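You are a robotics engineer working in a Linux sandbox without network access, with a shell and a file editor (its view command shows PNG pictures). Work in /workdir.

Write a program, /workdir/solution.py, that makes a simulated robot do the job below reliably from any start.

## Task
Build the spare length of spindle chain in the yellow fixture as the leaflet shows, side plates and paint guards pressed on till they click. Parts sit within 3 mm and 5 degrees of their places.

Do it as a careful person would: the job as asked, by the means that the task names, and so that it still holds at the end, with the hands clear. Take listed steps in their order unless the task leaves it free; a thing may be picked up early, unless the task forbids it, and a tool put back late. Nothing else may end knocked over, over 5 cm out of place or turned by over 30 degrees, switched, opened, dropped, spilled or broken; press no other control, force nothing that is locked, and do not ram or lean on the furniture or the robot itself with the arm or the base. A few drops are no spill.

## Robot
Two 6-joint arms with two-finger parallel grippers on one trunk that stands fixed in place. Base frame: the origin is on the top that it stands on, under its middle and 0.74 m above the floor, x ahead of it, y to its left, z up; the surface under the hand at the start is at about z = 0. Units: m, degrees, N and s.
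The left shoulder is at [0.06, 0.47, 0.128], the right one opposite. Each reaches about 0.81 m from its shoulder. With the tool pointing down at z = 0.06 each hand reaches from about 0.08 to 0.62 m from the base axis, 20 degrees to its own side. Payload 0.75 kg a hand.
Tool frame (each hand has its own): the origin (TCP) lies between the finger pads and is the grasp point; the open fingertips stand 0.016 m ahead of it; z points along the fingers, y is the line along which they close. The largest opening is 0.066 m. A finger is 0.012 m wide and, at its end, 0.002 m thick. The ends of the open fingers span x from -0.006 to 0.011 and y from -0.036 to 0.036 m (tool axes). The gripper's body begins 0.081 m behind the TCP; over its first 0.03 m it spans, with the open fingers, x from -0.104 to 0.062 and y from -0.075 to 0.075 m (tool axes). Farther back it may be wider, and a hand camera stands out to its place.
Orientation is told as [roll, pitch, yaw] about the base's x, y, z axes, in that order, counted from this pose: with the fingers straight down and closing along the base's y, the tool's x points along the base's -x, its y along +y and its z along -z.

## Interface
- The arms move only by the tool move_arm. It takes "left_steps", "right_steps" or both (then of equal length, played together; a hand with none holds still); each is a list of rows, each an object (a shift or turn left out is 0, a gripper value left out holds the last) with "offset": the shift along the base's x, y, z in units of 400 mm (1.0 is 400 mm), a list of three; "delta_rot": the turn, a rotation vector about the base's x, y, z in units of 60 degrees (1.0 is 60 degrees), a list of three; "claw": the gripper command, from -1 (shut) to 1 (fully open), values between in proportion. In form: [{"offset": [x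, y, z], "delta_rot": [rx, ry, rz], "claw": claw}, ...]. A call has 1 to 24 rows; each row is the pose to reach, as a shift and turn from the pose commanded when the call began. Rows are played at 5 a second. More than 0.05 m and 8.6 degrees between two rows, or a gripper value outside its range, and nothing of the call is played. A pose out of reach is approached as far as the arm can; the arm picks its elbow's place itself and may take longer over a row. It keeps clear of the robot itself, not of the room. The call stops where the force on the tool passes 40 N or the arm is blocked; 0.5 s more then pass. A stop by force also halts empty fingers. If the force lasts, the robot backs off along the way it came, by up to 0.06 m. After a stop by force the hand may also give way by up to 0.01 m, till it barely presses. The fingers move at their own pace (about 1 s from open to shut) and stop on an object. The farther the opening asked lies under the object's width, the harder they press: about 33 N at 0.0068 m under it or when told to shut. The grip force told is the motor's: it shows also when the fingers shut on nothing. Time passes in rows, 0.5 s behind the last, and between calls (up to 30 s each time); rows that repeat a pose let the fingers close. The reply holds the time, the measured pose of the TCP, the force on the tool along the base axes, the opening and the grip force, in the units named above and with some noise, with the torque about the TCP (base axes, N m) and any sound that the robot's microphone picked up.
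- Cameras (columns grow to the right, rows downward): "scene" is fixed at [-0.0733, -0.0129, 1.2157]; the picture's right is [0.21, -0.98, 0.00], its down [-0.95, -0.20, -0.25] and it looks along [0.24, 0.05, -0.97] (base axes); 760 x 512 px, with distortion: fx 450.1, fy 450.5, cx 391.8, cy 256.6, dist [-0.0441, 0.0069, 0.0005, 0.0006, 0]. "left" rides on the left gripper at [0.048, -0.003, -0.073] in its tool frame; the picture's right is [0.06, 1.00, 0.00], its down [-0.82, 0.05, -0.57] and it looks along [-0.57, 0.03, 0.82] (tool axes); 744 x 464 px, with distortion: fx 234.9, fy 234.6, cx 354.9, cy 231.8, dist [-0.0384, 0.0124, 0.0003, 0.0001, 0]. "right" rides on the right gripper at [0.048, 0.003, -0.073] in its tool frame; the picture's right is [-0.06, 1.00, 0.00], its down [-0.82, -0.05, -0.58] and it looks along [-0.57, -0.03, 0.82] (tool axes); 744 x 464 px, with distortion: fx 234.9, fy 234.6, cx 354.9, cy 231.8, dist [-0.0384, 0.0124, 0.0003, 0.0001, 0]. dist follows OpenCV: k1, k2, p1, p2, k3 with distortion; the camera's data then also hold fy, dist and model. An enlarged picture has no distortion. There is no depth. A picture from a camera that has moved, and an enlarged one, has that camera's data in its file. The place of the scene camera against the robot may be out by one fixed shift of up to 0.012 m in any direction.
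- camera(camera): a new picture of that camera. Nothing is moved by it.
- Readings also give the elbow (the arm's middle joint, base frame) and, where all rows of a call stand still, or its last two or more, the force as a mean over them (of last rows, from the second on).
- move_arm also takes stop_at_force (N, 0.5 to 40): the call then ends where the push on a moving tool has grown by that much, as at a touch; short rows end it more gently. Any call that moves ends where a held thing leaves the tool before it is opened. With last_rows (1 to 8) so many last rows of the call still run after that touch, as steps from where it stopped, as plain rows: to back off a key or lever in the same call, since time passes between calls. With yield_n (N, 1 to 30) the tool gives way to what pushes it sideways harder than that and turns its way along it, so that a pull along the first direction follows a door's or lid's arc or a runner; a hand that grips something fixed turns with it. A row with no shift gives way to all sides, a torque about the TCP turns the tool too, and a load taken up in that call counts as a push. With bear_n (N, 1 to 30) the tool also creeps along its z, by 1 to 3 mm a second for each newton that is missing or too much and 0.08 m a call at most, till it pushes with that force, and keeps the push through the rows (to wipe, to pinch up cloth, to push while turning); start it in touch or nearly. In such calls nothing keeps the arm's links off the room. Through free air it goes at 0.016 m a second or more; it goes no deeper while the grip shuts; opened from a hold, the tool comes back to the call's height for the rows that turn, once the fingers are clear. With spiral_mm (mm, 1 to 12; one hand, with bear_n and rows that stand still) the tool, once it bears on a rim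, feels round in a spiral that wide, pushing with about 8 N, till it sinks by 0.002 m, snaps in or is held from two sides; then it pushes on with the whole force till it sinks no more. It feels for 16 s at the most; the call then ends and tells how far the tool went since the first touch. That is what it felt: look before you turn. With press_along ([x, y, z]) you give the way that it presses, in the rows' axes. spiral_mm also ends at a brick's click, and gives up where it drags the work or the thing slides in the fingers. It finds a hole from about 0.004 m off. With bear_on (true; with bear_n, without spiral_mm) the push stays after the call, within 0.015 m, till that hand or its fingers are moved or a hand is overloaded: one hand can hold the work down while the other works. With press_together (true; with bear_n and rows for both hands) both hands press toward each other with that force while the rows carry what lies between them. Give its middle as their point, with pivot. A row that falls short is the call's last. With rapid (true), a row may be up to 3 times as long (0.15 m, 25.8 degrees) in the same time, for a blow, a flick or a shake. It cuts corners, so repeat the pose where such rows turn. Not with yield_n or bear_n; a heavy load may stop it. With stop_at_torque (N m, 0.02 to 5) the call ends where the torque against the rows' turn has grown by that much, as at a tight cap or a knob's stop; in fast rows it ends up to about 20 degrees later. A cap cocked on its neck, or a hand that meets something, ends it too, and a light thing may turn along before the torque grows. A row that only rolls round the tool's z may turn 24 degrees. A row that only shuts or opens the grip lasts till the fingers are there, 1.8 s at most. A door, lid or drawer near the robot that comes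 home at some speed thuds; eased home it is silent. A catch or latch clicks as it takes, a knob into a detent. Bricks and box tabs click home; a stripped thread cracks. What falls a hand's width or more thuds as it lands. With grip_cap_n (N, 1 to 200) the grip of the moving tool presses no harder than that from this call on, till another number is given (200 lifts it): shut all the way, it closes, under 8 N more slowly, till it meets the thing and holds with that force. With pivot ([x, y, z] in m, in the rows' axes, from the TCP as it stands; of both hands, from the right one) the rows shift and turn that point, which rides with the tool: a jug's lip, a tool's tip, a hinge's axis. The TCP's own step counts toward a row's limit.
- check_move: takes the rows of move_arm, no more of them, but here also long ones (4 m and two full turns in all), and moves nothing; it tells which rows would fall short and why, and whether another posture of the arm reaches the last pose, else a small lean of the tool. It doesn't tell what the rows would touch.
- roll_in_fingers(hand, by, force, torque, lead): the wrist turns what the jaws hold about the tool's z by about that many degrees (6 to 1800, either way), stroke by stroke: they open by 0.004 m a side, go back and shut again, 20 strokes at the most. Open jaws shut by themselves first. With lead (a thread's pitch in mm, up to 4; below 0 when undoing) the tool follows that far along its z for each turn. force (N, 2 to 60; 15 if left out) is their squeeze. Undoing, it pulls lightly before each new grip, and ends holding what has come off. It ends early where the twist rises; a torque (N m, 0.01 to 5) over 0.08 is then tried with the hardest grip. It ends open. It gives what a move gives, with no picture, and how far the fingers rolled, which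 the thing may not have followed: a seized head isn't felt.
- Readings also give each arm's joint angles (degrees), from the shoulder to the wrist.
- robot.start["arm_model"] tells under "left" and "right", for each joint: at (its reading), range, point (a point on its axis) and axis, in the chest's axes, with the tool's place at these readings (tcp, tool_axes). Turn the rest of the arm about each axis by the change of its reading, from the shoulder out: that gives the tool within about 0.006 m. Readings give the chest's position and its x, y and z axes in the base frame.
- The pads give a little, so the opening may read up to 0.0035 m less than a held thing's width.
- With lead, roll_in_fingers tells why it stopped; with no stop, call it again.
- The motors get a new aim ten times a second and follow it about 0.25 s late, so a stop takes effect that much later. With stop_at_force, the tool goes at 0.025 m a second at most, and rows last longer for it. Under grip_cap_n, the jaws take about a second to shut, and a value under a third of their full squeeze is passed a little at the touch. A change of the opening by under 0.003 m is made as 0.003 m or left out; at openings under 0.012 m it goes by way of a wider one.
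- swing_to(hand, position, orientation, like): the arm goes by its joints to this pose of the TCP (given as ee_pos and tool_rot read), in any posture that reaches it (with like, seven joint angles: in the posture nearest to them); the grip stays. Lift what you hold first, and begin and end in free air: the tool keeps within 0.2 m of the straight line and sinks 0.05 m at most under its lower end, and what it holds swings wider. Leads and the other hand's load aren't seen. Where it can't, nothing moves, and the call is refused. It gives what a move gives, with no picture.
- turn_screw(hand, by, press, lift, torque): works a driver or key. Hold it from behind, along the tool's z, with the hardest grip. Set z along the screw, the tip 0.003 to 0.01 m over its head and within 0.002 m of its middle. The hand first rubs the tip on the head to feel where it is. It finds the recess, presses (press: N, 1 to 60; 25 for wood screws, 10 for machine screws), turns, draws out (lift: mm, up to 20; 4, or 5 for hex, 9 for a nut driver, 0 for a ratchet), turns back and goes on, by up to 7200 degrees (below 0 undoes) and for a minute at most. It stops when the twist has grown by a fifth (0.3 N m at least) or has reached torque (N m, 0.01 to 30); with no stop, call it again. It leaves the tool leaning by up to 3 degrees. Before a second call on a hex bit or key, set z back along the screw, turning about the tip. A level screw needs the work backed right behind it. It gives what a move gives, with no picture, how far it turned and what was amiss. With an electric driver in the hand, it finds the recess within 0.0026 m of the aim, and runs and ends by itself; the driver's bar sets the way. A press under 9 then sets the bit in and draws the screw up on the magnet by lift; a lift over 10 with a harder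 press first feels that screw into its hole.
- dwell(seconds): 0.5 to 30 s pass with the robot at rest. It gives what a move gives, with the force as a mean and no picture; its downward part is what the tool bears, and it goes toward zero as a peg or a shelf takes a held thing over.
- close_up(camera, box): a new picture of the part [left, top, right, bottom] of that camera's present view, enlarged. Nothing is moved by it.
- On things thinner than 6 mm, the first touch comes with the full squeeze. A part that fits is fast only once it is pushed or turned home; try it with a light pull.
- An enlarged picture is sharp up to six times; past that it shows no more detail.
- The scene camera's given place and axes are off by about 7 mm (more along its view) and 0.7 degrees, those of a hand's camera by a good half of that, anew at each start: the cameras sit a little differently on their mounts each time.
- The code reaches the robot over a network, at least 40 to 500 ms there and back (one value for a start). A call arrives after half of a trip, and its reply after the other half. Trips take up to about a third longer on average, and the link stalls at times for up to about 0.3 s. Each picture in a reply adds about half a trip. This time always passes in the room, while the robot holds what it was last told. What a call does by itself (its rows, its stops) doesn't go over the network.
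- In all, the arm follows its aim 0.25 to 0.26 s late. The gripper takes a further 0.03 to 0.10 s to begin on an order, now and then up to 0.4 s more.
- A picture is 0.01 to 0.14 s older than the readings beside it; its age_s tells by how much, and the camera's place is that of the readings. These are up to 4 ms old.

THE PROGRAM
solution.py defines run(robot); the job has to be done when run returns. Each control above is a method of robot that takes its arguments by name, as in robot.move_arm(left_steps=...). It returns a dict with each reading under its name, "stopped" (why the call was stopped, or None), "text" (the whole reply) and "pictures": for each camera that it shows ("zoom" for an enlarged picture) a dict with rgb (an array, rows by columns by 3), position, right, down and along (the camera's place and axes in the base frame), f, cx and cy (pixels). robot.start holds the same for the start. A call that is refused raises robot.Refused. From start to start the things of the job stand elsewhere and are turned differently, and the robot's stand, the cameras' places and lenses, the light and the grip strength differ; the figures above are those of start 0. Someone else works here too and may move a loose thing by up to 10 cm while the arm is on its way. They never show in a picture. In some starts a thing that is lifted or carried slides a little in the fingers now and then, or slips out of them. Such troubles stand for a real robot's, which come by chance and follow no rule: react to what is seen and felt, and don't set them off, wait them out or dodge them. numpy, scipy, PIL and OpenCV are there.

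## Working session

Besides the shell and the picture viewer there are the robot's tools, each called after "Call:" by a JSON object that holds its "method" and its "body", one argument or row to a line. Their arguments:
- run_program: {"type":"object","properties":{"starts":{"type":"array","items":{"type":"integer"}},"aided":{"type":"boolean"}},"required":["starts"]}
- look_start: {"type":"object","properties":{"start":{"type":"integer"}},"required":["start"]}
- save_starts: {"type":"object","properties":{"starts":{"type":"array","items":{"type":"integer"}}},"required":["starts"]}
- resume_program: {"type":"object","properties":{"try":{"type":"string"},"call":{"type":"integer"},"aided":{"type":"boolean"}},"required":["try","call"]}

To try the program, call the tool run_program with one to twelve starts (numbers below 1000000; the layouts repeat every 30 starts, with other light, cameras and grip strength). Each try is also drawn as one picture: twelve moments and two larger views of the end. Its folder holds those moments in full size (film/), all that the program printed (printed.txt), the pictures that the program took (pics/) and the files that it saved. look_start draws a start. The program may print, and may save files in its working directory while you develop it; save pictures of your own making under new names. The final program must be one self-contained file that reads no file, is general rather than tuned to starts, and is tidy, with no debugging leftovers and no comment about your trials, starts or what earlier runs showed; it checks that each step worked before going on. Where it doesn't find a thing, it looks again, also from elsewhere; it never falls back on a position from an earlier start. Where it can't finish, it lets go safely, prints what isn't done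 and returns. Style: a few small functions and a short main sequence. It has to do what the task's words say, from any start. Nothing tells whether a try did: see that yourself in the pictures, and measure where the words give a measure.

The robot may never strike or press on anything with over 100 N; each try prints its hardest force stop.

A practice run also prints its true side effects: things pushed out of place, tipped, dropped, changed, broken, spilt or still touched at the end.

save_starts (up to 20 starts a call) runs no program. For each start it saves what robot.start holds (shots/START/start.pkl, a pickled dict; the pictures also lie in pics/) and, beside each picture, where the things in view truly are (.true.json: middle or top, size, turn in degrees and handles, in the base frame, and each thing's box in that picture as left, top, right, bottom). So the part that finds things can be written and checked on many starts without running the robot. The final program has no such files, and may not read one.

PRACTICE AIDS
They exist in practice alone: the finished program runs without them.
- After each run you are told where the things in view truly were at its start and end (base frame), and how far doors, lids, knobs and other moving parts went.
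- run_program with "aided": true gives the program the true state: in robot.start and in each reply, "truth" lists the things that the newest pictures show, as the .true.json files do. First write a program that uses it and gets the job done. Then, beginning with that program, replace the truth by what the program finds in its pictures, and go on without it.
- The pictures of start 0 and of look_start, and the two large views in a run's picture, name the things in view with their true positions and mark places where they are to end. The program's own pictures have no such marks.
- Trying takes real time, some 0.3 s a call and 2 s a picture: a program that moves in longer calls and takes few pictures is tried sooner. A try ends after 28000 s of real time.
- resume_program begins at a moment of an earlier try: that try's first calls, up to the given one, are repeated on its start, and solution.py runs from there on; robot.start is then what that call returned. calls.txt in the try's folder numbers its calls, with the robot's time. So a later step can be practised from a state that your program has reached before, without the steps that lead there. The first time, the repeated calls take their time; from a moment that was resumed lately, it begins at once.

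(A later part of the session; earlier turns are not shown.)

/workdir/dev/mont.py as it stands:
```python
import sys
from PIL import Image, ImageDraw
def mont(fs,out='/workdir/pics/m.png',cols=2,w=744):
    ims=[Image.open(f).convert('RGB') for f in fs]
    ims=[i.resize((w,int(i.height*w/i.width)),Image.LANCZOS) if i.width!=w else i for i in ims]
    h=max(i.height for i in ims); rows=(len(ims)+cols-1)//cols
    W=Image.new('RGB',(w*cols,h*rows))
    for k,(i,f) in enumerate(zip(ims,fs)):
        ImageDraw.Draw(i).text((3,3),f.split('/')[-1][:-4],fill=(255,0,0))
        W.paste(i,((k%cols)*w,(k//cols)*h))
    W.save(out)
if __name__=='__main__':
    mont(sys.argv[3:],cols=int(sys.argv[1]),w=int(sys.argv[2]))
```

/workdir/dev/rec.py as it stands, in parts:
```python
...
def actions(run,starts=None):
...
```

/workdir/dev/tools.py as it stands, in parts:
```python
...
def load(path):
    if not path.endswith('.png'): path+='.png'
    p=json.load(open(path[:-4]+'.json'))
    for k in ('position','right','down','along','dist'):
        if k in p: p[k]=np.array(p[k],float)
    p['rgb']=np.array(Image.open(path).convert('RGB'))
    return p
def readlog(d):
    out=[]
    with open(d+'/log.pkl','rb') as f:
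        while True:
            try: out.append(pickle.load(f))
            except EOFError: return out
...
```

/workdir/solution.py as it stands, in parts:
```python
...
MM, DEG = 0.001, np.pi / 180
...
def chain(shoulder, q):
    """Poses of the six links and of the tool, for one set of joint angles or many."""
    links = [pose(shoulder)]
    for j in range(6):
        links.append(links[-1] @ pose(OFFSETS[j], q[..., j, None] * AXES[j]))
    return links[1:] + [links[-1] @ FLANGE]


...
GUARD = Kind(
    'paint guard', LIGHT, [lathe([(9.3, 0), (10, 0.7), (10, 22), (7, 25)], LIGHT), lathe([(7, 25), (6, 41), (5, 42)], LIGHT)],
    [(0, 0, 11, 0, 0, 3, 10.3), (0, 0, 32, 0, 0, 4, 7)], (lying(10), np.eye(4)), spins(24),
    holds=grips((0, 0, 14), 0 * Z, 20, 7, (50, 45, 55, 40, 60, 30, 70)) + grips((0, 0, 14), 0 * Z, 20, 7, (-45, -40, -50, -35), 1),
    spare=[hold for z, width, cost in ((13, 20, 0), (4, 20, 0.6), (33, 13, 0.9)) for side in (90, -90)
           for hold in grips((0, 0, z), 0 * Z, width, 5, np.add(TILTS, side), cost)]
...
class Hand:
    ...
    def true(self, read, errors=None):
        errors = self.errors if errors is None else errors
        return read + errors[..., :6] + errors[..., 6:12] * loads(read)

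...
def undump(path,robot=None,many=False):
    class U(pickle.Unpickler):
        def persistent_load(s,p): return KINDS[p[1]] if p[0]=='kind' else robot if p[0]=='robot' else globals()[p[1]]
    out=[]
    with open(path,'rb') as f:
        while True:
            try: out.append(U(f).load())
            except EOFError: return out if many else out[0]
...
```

View /workdir/pics/m.png

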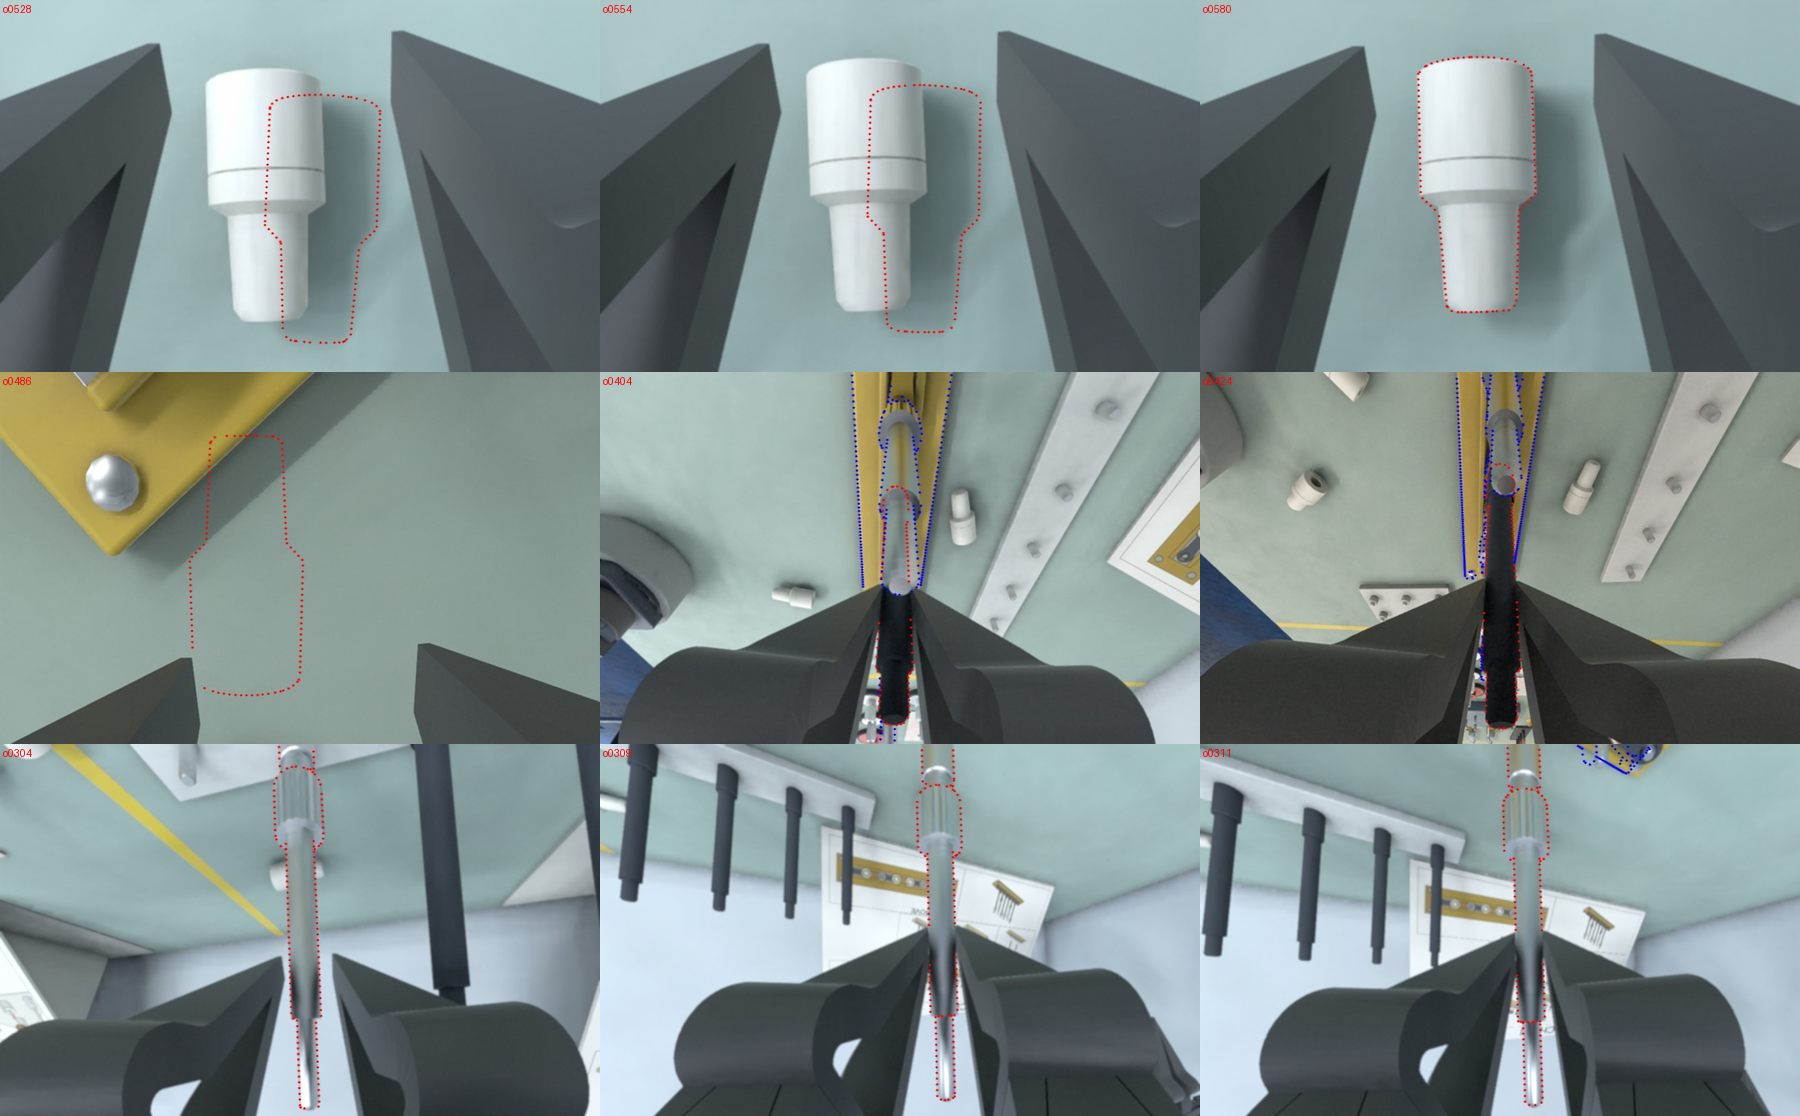

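```bash
cd /workdir && python3 - <<'E'
import sys,glob; sys.path.insert(0,'dev')
from tools import readlog
import numpy as np
for d in sorted(glob.glob('runs/017_start*')):
    L=readlog(d)
    for i,(n,name,kw,r,_) in enumerate(L):
        if r.get('stopped') and 'left the tool' in r['stopped']:
            s='left' if 'left_steps' in kw else 'right'
            print(d,n,len(kw[s+'_steps']),'rows; from',L[i-1][3].get(s+'_ee_pos') ,'at',r[s+'_ee_pos'],r[s+'_finger_gap'],r.get('heard'),'|',r['stopped'][:140])
E
for x in "3 237" "5 166" "5 191" "5 217" "8 146" "14 266" "14 322"; do set -- $x; awk -v a=$2 '$1==a' runs/017_start$1/notes.txt | grep "stock\|TAKE" | sed "s/('\(bla\|sil\|pai\|fix\|lea\)[^)]*),\?//g" | cut -c1-260; done; awk '$1>=134 && $1<=194' runs/017_start5/notes.txt | cut -c1-100 | grep -v stock
```

```text
runs/017_start14 241 8 rows; from [0.2978, -0.2347, 0.0743] at [0.2841, -0.0735, 0.0936] 0.0 None | stopped in row 5 (right hand): the held thing left the tool; the commanded pose is now the measured one
runs/017_start3 213 6 rows; from [0.2046, -0.1801, 0.0293] at [0.204, -0.1794, 0.0737] 0.0 None | stopped in row 6 (right hand): the held thing left the tool; the commanded pose is now the measured one
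runs/017_start5 142 21 rows; from [0.2908, 0.3508, 0.0693] at [0.3391, 0.0922, 0.1199] 0.0 thud | stopped in row 13 (left hand): the held thing left the tool; the commanded pose is now the measured one
runs/017_start8 122 6 rows; from [0.2672, 0.2297, 0.025] at [0.2673, 0.2312, 0.0684] 0.0 None | stopped in row 6 (left hand): the held thing left the tool; the commanded pose is now the measured one
237 443s stock [ ('rac', 423, -82, 5, 0.66), ('tra', 203, -188, 13, 0.67),            ('sid', 248, -198, 22, 0.84), ('sid', 248, -198, 25, 0.8)]
237 443s TAKE side plate right 0 2.04 [248.2 -198.0 24.9] [256.6 37.5 33.0]
191 379s stock [ ('rac', 435, -156, 5, 0.65), ('tra', 298, -247, 11, 0.65),      ('sid', 252, -246, 23, 0.81), ('sid', 298, -244, 23, 0.77), ('sid', 343, -243, 23, 0.72),     ('rol', 216, 312, 8, 0.85),   ('rol', 345, 143, 8, 0.74)]
191 379s TAKE roller link left 0 0.93 [344.8 143.1 8.4] [257.2 -45.2 15.0]
217 451s stock [ ('rac', 435, -156, 5, 0.66), ('tra', 297, -246, 13, 0.74),     ('sid', 344, -243, 24, 0.9),  ('sid', 252, -247, 24, 0.82), ('sid', 298, -244, 24, 0.78),      ('rol', 216, 312, 8, 0.82),  ('rol', 398, 180, 8, 0.63)]
217 451s TAKE roller link left 0 0.88 [398.4 180.5 8.4] [257.2 -45.2 15.0]
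146 305s stock [ ('rac', 431, -171, 4, 0.71), ('tra', 278, -265, 14, 0.49),      ('sid', 233, -265, 25, 0.73), ('sid', 278, -262, 24, 0.71), ('sid', 324, -260, 25, 0.69),       ('rol', 441, 65, 8, 0.84), ('rol', 315, -50, 8, 0.83), ('rol', 267, 224, 8, 0.56)]
146 305s TAKE roller link left 0 0.77 [266.6 223.6 8.4] [262.6 93.3 15.0]
266 492s stock [ ('rac', 428, -75, 4, 0.53), ('tra', 249, -269, 10, 0.71),        ('sid', 207, -283, 21, 0.88),   ('sid', 207, -282, 24, 0.82),  ]
266 492s TAKE side plate right 0 2.04 [206.7 -283.1 21.4] [251.2 -16.5 33.0]
322 609s stock [ ('rac', 428, -72, 4, 0.68), ('tra', 248, -269, 10, 0.68),            ('sid', 299, -178, 1, 0.71)]
134 258s   seat 0.62
134 258s PLACED roller link 0.55 off=[-0.6 0.7 0.5 2.1 0.9 0.0]
134 258s TAKE roller link left 0 0.95 [286.1 347.8 8.4] [257.2 -45.2 15.0]
136 264s spot roller link 0.66 step=[2.6 0.7 -0.1 0.1 0.1 -1.1]
138 266s spot roller link 0.58 step=[0.2 0.0 -0.2 0.0 0.1 -0.0]
140 269s gripped 10.50 miss=[0.7 0.1 0.9 -0.1 0.1 0.2]
141 271s lifted 10.50
142 274s TROUBLE the left arm stopped: stopped in row 13 (left hand): the held thing left the tool; 
191 379s TAKE roller link left 0 0.93 [344.8 143.1 8.4] [257.2 -45.2 15.0]
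194 404s spot roller link 0.03 step=[-1.8 -7.7 -0.4 0.0 0.0 -4.0]
194 404s TROUBLE a roller link is not where it was
```

```bash
cd /workdir && for s in 8 11 3 14 1 4 19; do echo "== $s"; grep "stock\|not where\|left the tool" runs/017_start$s/notes.txt | head -7 | sed "s/('\(bla\|pai\|fix\|lea\|pin\)[^)]*),\?//g; s/, 0\.[0-9]*)/)/g; s/[',]//g; s/  */ /g" | cut -c1-330; done; rm -f pics/m.png; python3 dev/mont.py 3 600 runs/017_start8/o0334.jpg runs/017_start11/o0174.jpg runs/017_start11/o0259.jpg runs/017_start3/o0272.jpg runs/017_start14/o0298.jpg runs/017_start14/o0114.jpg
```

```text
== 8
27 49s stock [ (rac 430 -171 4) (tra 277 -267 12) (sid 233 -266 23) (sid 278 -263 23) (sid 323 -260 23) (sil 444 -243 87) (sil 451 -290 86) (rol 146 -40 9) (rol 315 -49 9) (rol 441 65 9) (rol 267 227 9) ]
122 256s TROUBLE the left arm stopped: stopped in row 6 (left hand): the held thing left the tool; the commanded pose is now the measured one
146 305s stock [ (rac 431 -171 4) (tra 278 -265 14) (sid 233 -265 25) (sid 278 -262 24) (sid 324 -260 25) (sil 444 -243 86) (sil 451 -291 85) (rol 441 65 8) (rol 315 -50 8) (rol 267 224 8)]
334 636s TROUBLE a silver spindle is not where it was
357 683s stock [ (rac 430 -187 4) (tra 281 -264 14) (sil 446 -308 86)]
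== 11
27 53s stock [ (rac 441 -84 5) (tra 220 -266 9) (sid 266 -255 20) (sid 175 -256 21) (sil 441 -208 88) (sid 221 -267 20) (sil 440 -156 88) (rol 219 254 9) (rol 367 89 9) (rol 433 108 9) (rol 223 172 9) ]
174 367s TROUBLE a side plate is not where it was
196 416s stock [ (rac 442 -84 5) (tra 220 -257 11) (sil 440 -207 88) (sil 440 -157 88) (sid 175 -255 22) (sid 266 -255 20) (sid 266 -254 23) ]
259 539s TROUBLE a side plate is not where it was
282 595s stock [ (rac 442 -84 5) (tra 221 -256 13) (sil 438 -206 87) (sil 439 -157 87) (sid 221 -255 24)]
== 3
27 47s stock [ (rac 423 -81 6) (tra 203 -187 12) (sid 160 -175 23) (sid 248 -198 23) (sid 204 -187 23) (sil 404 -203 87) (sil 411 -154 88) (rol 342 64 8) (rol 262 233 9) (rol 189 237 9) (rol 92 163 9) ]
213 395s TROUBLE the right arm stopped: stopped in row 6 (right hand): the held thing left the tool; the commanded pose is now the measured one
237 443s stock [ (rac 423 -82 5) (tra 203 -188 13) (sil 402 -200 86) (sil 411 -152 87) (sid 248 -198 22) (sid 248 -198 25)]
272 516s TROUBLE a side plate is not where it was
294 557s stock [ (rac 424 -81 5) (tra 202 -188 12) (sil 411 -154 88) (sil 403 -203 88) (sid 203 -188 23)]
486 895s TROUBLE a paint guard is not where it was
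509 940s stock [ (rac 423 -82 4) (tra 201 -189 11) ]
== 14
27 44s stock [ (rac 428 -73 4) (tra 251 -267 11) (sid 251 -265 22) (sid 208 -281 22) (sid 294 -249 22) (sil 430 -195 86) (sil 429 -145 87) (rol 166 107 9) (rol 185 -143 9) (rol 125 257 8) (rol 373 8 9) ]
114 221s TROUBLE a roller link is not where it was
139 269s stock [ (rac 428 -73 4) (tra 251 -267 13) (sid 294 -248 24) (sid 251 -263 24) (sid 208 -280 24) (sil 431 -194 86) (sil 429 -145 86) (rol 125 257 8) (rol 373 7 9) (rol 178 -88 9)]
241 445s TROUBLE the right arm stopped: stopped in row 5 (right hand): the held thing left the tool; the commanded pose is now the measured one
266 492s stock [ (rac 428 -75 4) (tra 249 -269 10) (sil 431 -196 86) (sid 207 -283 21) (sid 207 -282 24) (sil 429 -144 86)]
298 559s TROUBLE a side plate is not where it was
322 609s stock [ (rac 428 -72 4) (tra 248 -269 10) (sil 430 -194 86) (sil 427 -144 87) (sid 299 -178 1)]
== 1
27 45s stock [ (rac 387 28 6) (tra 231 -117 13) (sid 186 -122 24) (sid 231 -116 23) (sid 276 -109 23) (sil 385 -46 89) (sil 383 -96 88) (rol 147 152 9) (rol 341 436 9) (rol 385 375 9) (rol 351 281 9) ]
114 235s TROUBLE a roller link is not where it was
137 279s stock [ (rac 387 28 6) (tra 231 -117 14) (sid 186 -122 24) (sid 231 -116 24) (sid 277 -109 24) (sil 383 -96 89) (sil 385 -46 89) (rol 146 152 8) (rol 340 435 8) (rol 401 354 9)]
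== 4
27 49s stock [ (rac 406 -143 6) (tra 138 -233 12) (sid 138 -231 23) (sid 183 -238 23) (sid 93 -224 23) (sil 410 -266 87) (sil 410 -216 88) (rol 135 134 9) (rol 241 193 9) (rol 151 9 9) (rol 331 15 8) ]
94 203s TROUBLE a roller link is not where it was
117 252s stock [ (rac 406 -142 6) (tra 138 -231 16) (sid 185 -237 27) (sid 139 -230 26) (sil 410 -265 88) (sid 93 -223 26) (sil 413 -219 89) (rol 241 192 8) (rol 331 14 8) (rol 151 9 9) (rol 111 179 9)]
== 19
27 47s stock [ (rac 413 -163 5) (tra 210 -213 10) (sid 256 -221 21) (sid 166 -203 22) (sid 211 -212 22) (sil 405 -285 88) (sil 409 -238 88) (rol 328 -62 9) (rol 276 319 9) (rol 222 210 9) (rol 369 196 9) ]
106 226s TROUBLE a roller link is not where it was
130 276s stock [ (rac 413 -164 4) (tra 210 -213 12) (sid 165 -203 24) (sid 255 -221 24) (sil 407 -288 89) (sid 210 -213 24) (sil 409 -239 88) (rol 328 -62 9) (rol 275 318 9) (rol 221 211 8) (rol 304 224 9)]
356 662s stock [ (rac 413 -163 5) (tra 210 -214 14) (sil 406 -287 89) (sil 409 -240 88) ]
379 719s stock [ (rac 413 -164 5) (tra 210 -214 13) (sil 406 -287 89) (sil 409 -238 88) ]
401 780s stock [ (rac 412 -164 6) (tra 210 -214 15) (sil 406 -289 89) (sil 409 -239 89) ]
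424 838s stock [ (rac 413 -164 7) (tra 210 -214 15) (sil 407 -289 88) (sil 410 -240 89) ]
```

View /workdir/pics/m.png

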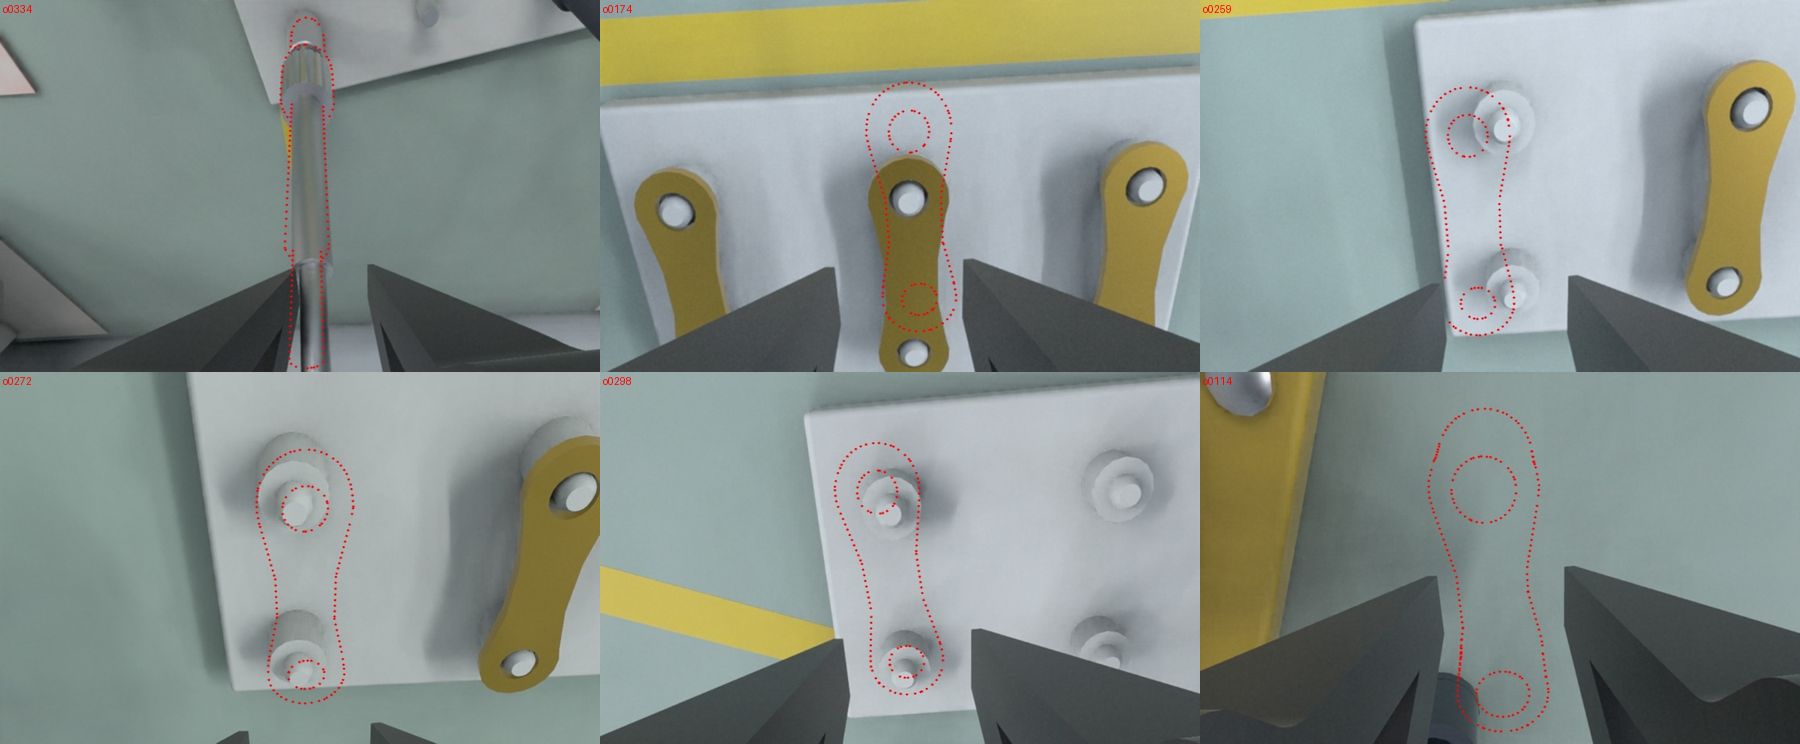

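```bash
cd /workdir && awk '$1>=310 && $1<=362' runs/017_start8/notes.txt | grep -v "stock\|settle\|  seat" | cut -c1-130; python3 - <<'E'
import sys,glob; sys.path.insert(0,'dev')
from tools import readlog
for n,name,kw,r,_ in readlog('runs/017_start8'):
    if 330<=n<=336 and 'right_ee_pos' in r: print(n,name,r['right_ee_pos'],r['right_tool_rot'],r['right_ft_force'],r['right_joint angles'])
E
rm -f pics/m.png; python3 dev/mont.py 2 800 runs/017_start8/o0312.jpg runs/017_start8/o0332.jpg runs/017_start8/o0334.jpg runs/017_start8/o036[01].jpg
```

```text
310 597s TAKE silver spindle right 0 0.09 [444.2 -243.0 86.0] [262.1 -64.2 36.0]
313 603s spot silver spindle 0.38 step=[0.7 -0.7 0.1 -0.4 -0.2 1.2]
315 605s spot silver spindle 0.58 step=[0.6 0.2 -2.6 -0.0 -0.1 0.3]
317 608s gripped 10.10 miss=[-1.1 1.7 1.6 0.3 0.2 -0.6]
318 611s lifted 10.10
320 614s   in fingers [6.8 6.2 3.9 3.5 3.3 4.7 4.5] 0 [0.6 -0.3 -1.7 0.7 -0.7 -0.3] 10.10
320 614s measure seat=[-0.1 1.2 0.2 0.0 -0.1 -0.1] off=[2.0 -2.1 70.2 -1.1 -0.4 0.6]
322 617s   in fingers [6.7] 0 [-0.1 -0.0 -0.4 -0.0 0.2 0.1] 10.10
322 617s measure seat=[0.3 0.2 -0.5 -0.0 -0.1 0.0] off=[-0.2 1.2 26.9 -0.1 0.8 0.8]
325 624s entered off=[1.1 0.4 14.7 0.1 0.3 -0.1] F=[-0.5 0.0 0.5]
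326 626s down off=[2.6 1.2 -0.0 0.1 0.0 0.2] F=[-0.5 -0.4 4.3] stop=None
327 626s   in fingers [6.6] 0 [-0.4 0.4 -0.1 0.2 0.8 0.1] 10.10
327 626s measure seat=[0.4 0.9 -0.2 0.0 0.4 0.0] off=[1.1 0.3 0.5 -0.2 0.4 0.0]
330 630s PLACED silver spindle 0.48 off=[1.7 0.3 -1.3 0.1 -1.2 -0.2]
330 630s TAKE silver spindle right 0 0.10 [451.4 -291.2 84.6] [262.5 40.8 36.0]
332 634s spot silver spindle 0.46 step=[2.8 -2.9 -0.4 -1.1 -0.6 -0.5]
334 636s spot silver spindle 0.28 step=[1.4 1.0 -0.1 -0.5 0.1 -0.7]
334 636s TROUBLE a silver spindle is not where it was
357 683s TAKE silver spindle right 0 0.13 [446.2 -307.7 85.7] [262.5 40.8 36.0]
359 702s spot silver spindle 0.45 step=[2.6 -3.1 -0.5 -0.4 -0.6 -1.1]
361 704s spot silver spindle 0.61 step=[-0.9 0.1 -0.7 0.0 0.3 -0.6]
331 move_arm [0.4464, -0.2872, 0.1878] [2.2, -18.3, -1.6] [-0.1, 0.2, 0.5] [28.7, 2.5, 0.0, 96.8, -8.0, 64.0, 32.4]
333 move_arm [0.4571, -0.2859, 0.1532] [2.6, -22.6, -2.2] [-0.8, -1.5, 22.2] [29.0, 3.8, 0.0, 102.9, -11.5, 53.0, 35.9]
335 move_arm [0.2972, -0.4636, 0.2612] [0.8, 0.5, -0.8] [0.7, 0.9, 1.0] [0.9, -22.4, 0.0, 106.1, 0.9, 96.8, 1.7]
336 move_arm [0.2968, -0.4637, 0.261] [0.9, 0.6, -0.8] [0.4, 0.2, 0.8] [0.8, -22.4, 0.0, 106.1, 0.9, 96.9, 1.7]Traceback (most recent call last):
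  File "/workdir/dev/mont.py", line 13, in <module>
    mont(sys.argv[3:],cols=int(sys.argv[1]),w=int(sys.argv[2]))
    ~~~~^^^^^^^^^^^^^^^^^^^^^^^^^^^^^^^^^^^^^^^^^^^^^^^^^^^^^^^
  File "/workdir/dev/mont.py", line 4, in mont
    ims=[Image.open(f).convert('RGB') for f in fs]
         ~~~~~~~~~~^^^
    fp = builtins.open(filename, "rb")
FileNotFoundError: [Errno 2] No such file or directory: 'runs/017_start8/o0312.jpg'
```

View /workdir/pics/m.png

```text
The path /workdir/pics/m.png does not exist. Please provide a valid path.
```

```bash
cd /workdir && rm -f pics/m.png; python3 dev/mont.py 2 800 runs/017_start8/o0313.jpg runs/017_start8/o0332.jpg runs/017_start8/o0359.jpg runs/017_start8/o0361.jpg
```

```text
(no output)
```

View /workdir/pics/m.png

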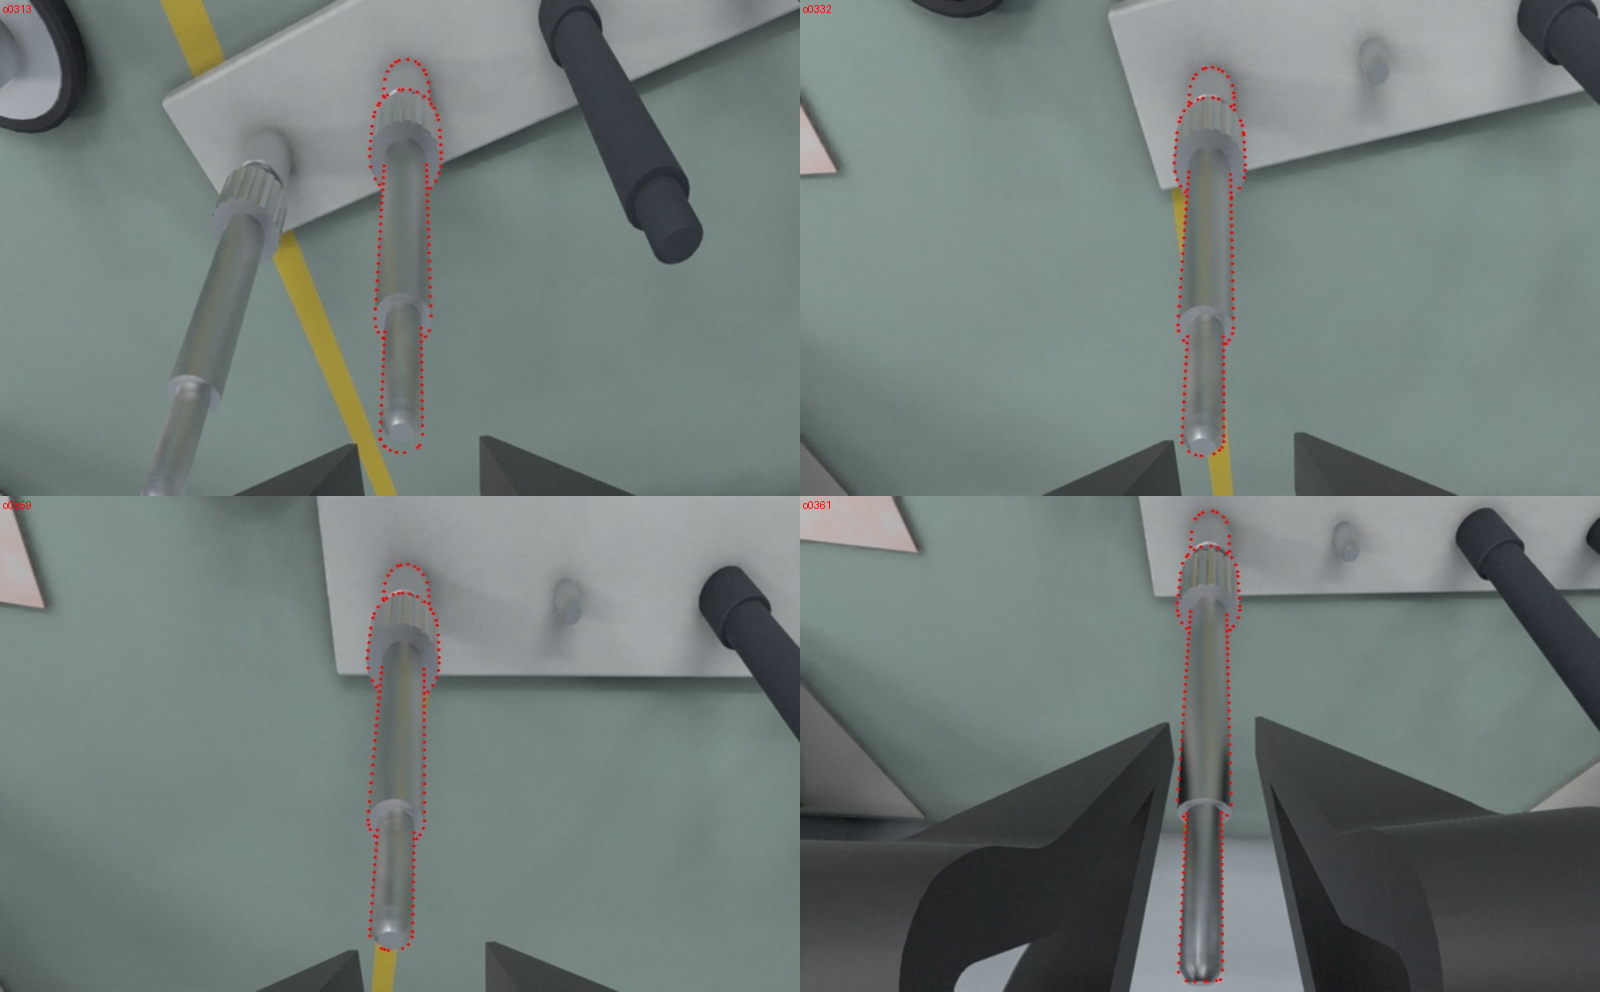

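```bash
cd /workdir
cat > dev/t44.py <<'E'
from rec import *
from solution import *
num=lambda l,k: np.array(re.search(k+r'=\[(.*?)\]',l).group(1).split(),float)
R=[]
for a in actions('017'):
    if a['what']!='PRESS' or a['kind'] is not GUARD: continue
    q=np.array(re.search(r'\[(.*?)\]',a['lines'][0]).group(1).split(),float)*DEG
    h=undump(a['cell']).hands[a['side']=='right']; off=(h.true(q)-q)/DEG
    T=chain(np.zeros(3),q)[-1]; rad=np.array([np.cos(q[0]),np.sin(q[0]),0]); B=np.array([rad,np.cross(Z,rad),Z])
    for l in a['lines']:
        if ' push 20' in l:
            o=num(l,'off'); tip=B@T[:3,:3]@(o[:3]+np.cross(o[3:]*DEG,[0,0,16])); R.append((*tip[:2],off[3],off[4],off[1]+off[2],T[2,2]>-.995,q[2]/DEG))
R=np.array(R)
for k,n in ((0,'radial'),(1,'tangential')):
    A=np.c_[R[:,2:],np.ones(len(R))]; c=np.linalg.lstsq(A,R[:,k],rcond=None)[0]; print(n,'~ roll off, pitch off, q2+q3 off, tilted, q3, 1:',c.round(2),'sd',R[:,k].std().round(2),'->',(R[:,k]-A@c).std().round(2))
E
cd dev; python3 t44.py; python3 - <<'E'
import pickle,numpy as np
np.set_printoptions(linewidth=200,suppress=True,precision=1)
A=pickle.load(open('/tmp/t41_0.pkl','rb')); B=pickle.load(open('/tmp/t41_5.pkl','rb'))
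for m in ('log','lin'):
    a=np.array(A['paint guard',m]+B['paint guard',m]); print(m,a[:,0])
a=np.array(A['black spindle','lin']+B['black spindle','lin']); print(a[:,0])
E
```

```text
radial ~ roll off, pitch off, q2+q3 off, tilted, q3, 1: [-0.18 -0.79 -0.36 -3.47  0.1  -0.88] sd 2.91 -> 0.94
tangential ~ roll off, pitch off, q2+q3 off, tilted, q3, 1: [ 1.27 -0.13  0.42  0.51  0.06  0.61] sd 3.8 -> 1.19
log [-2.1 -0.3 -0.  -1.6 -2.4 -0.4 -0.3 -1.2  0.  -0.4 -2.2 -0.4 -1.4  0.6 -1.4 -0.7 -0.3  1.5  0.8 -0.9 -0.1  1.4 -3.3  1.6 -0.5 -0.9 -0.3 -1.  -0.6 -0.5 -0.9 -0.6  0.2  0.5]
lin [-0.9  1.   0.6 -0.1 -1.2  0.5  0.9 -0.5  0.8  0.5 -0.5  0.5 -0.5  0.6  0.1  0.3  0.6  1.6  1.6 -0.1  0.5  1.4 -1.7  2.1  0.2 -0.9  0.5  0.4 -0.  -0.4  0.2  0.2  1.   0.5]
[ 1.5  0.5  0.2  4.5 -0.2  0.6  1.   0.1  0.9 -0.6  0.9  1.1 -0.   0.3  0.2  0.1 -0.3 -0.8  0.9  2.   0.1 -0.5  0.5  5.  -0.6  0.5  1.  -0.1  0.3  0.6  2.2  0.7 -0.5  1.7  5.8]
```

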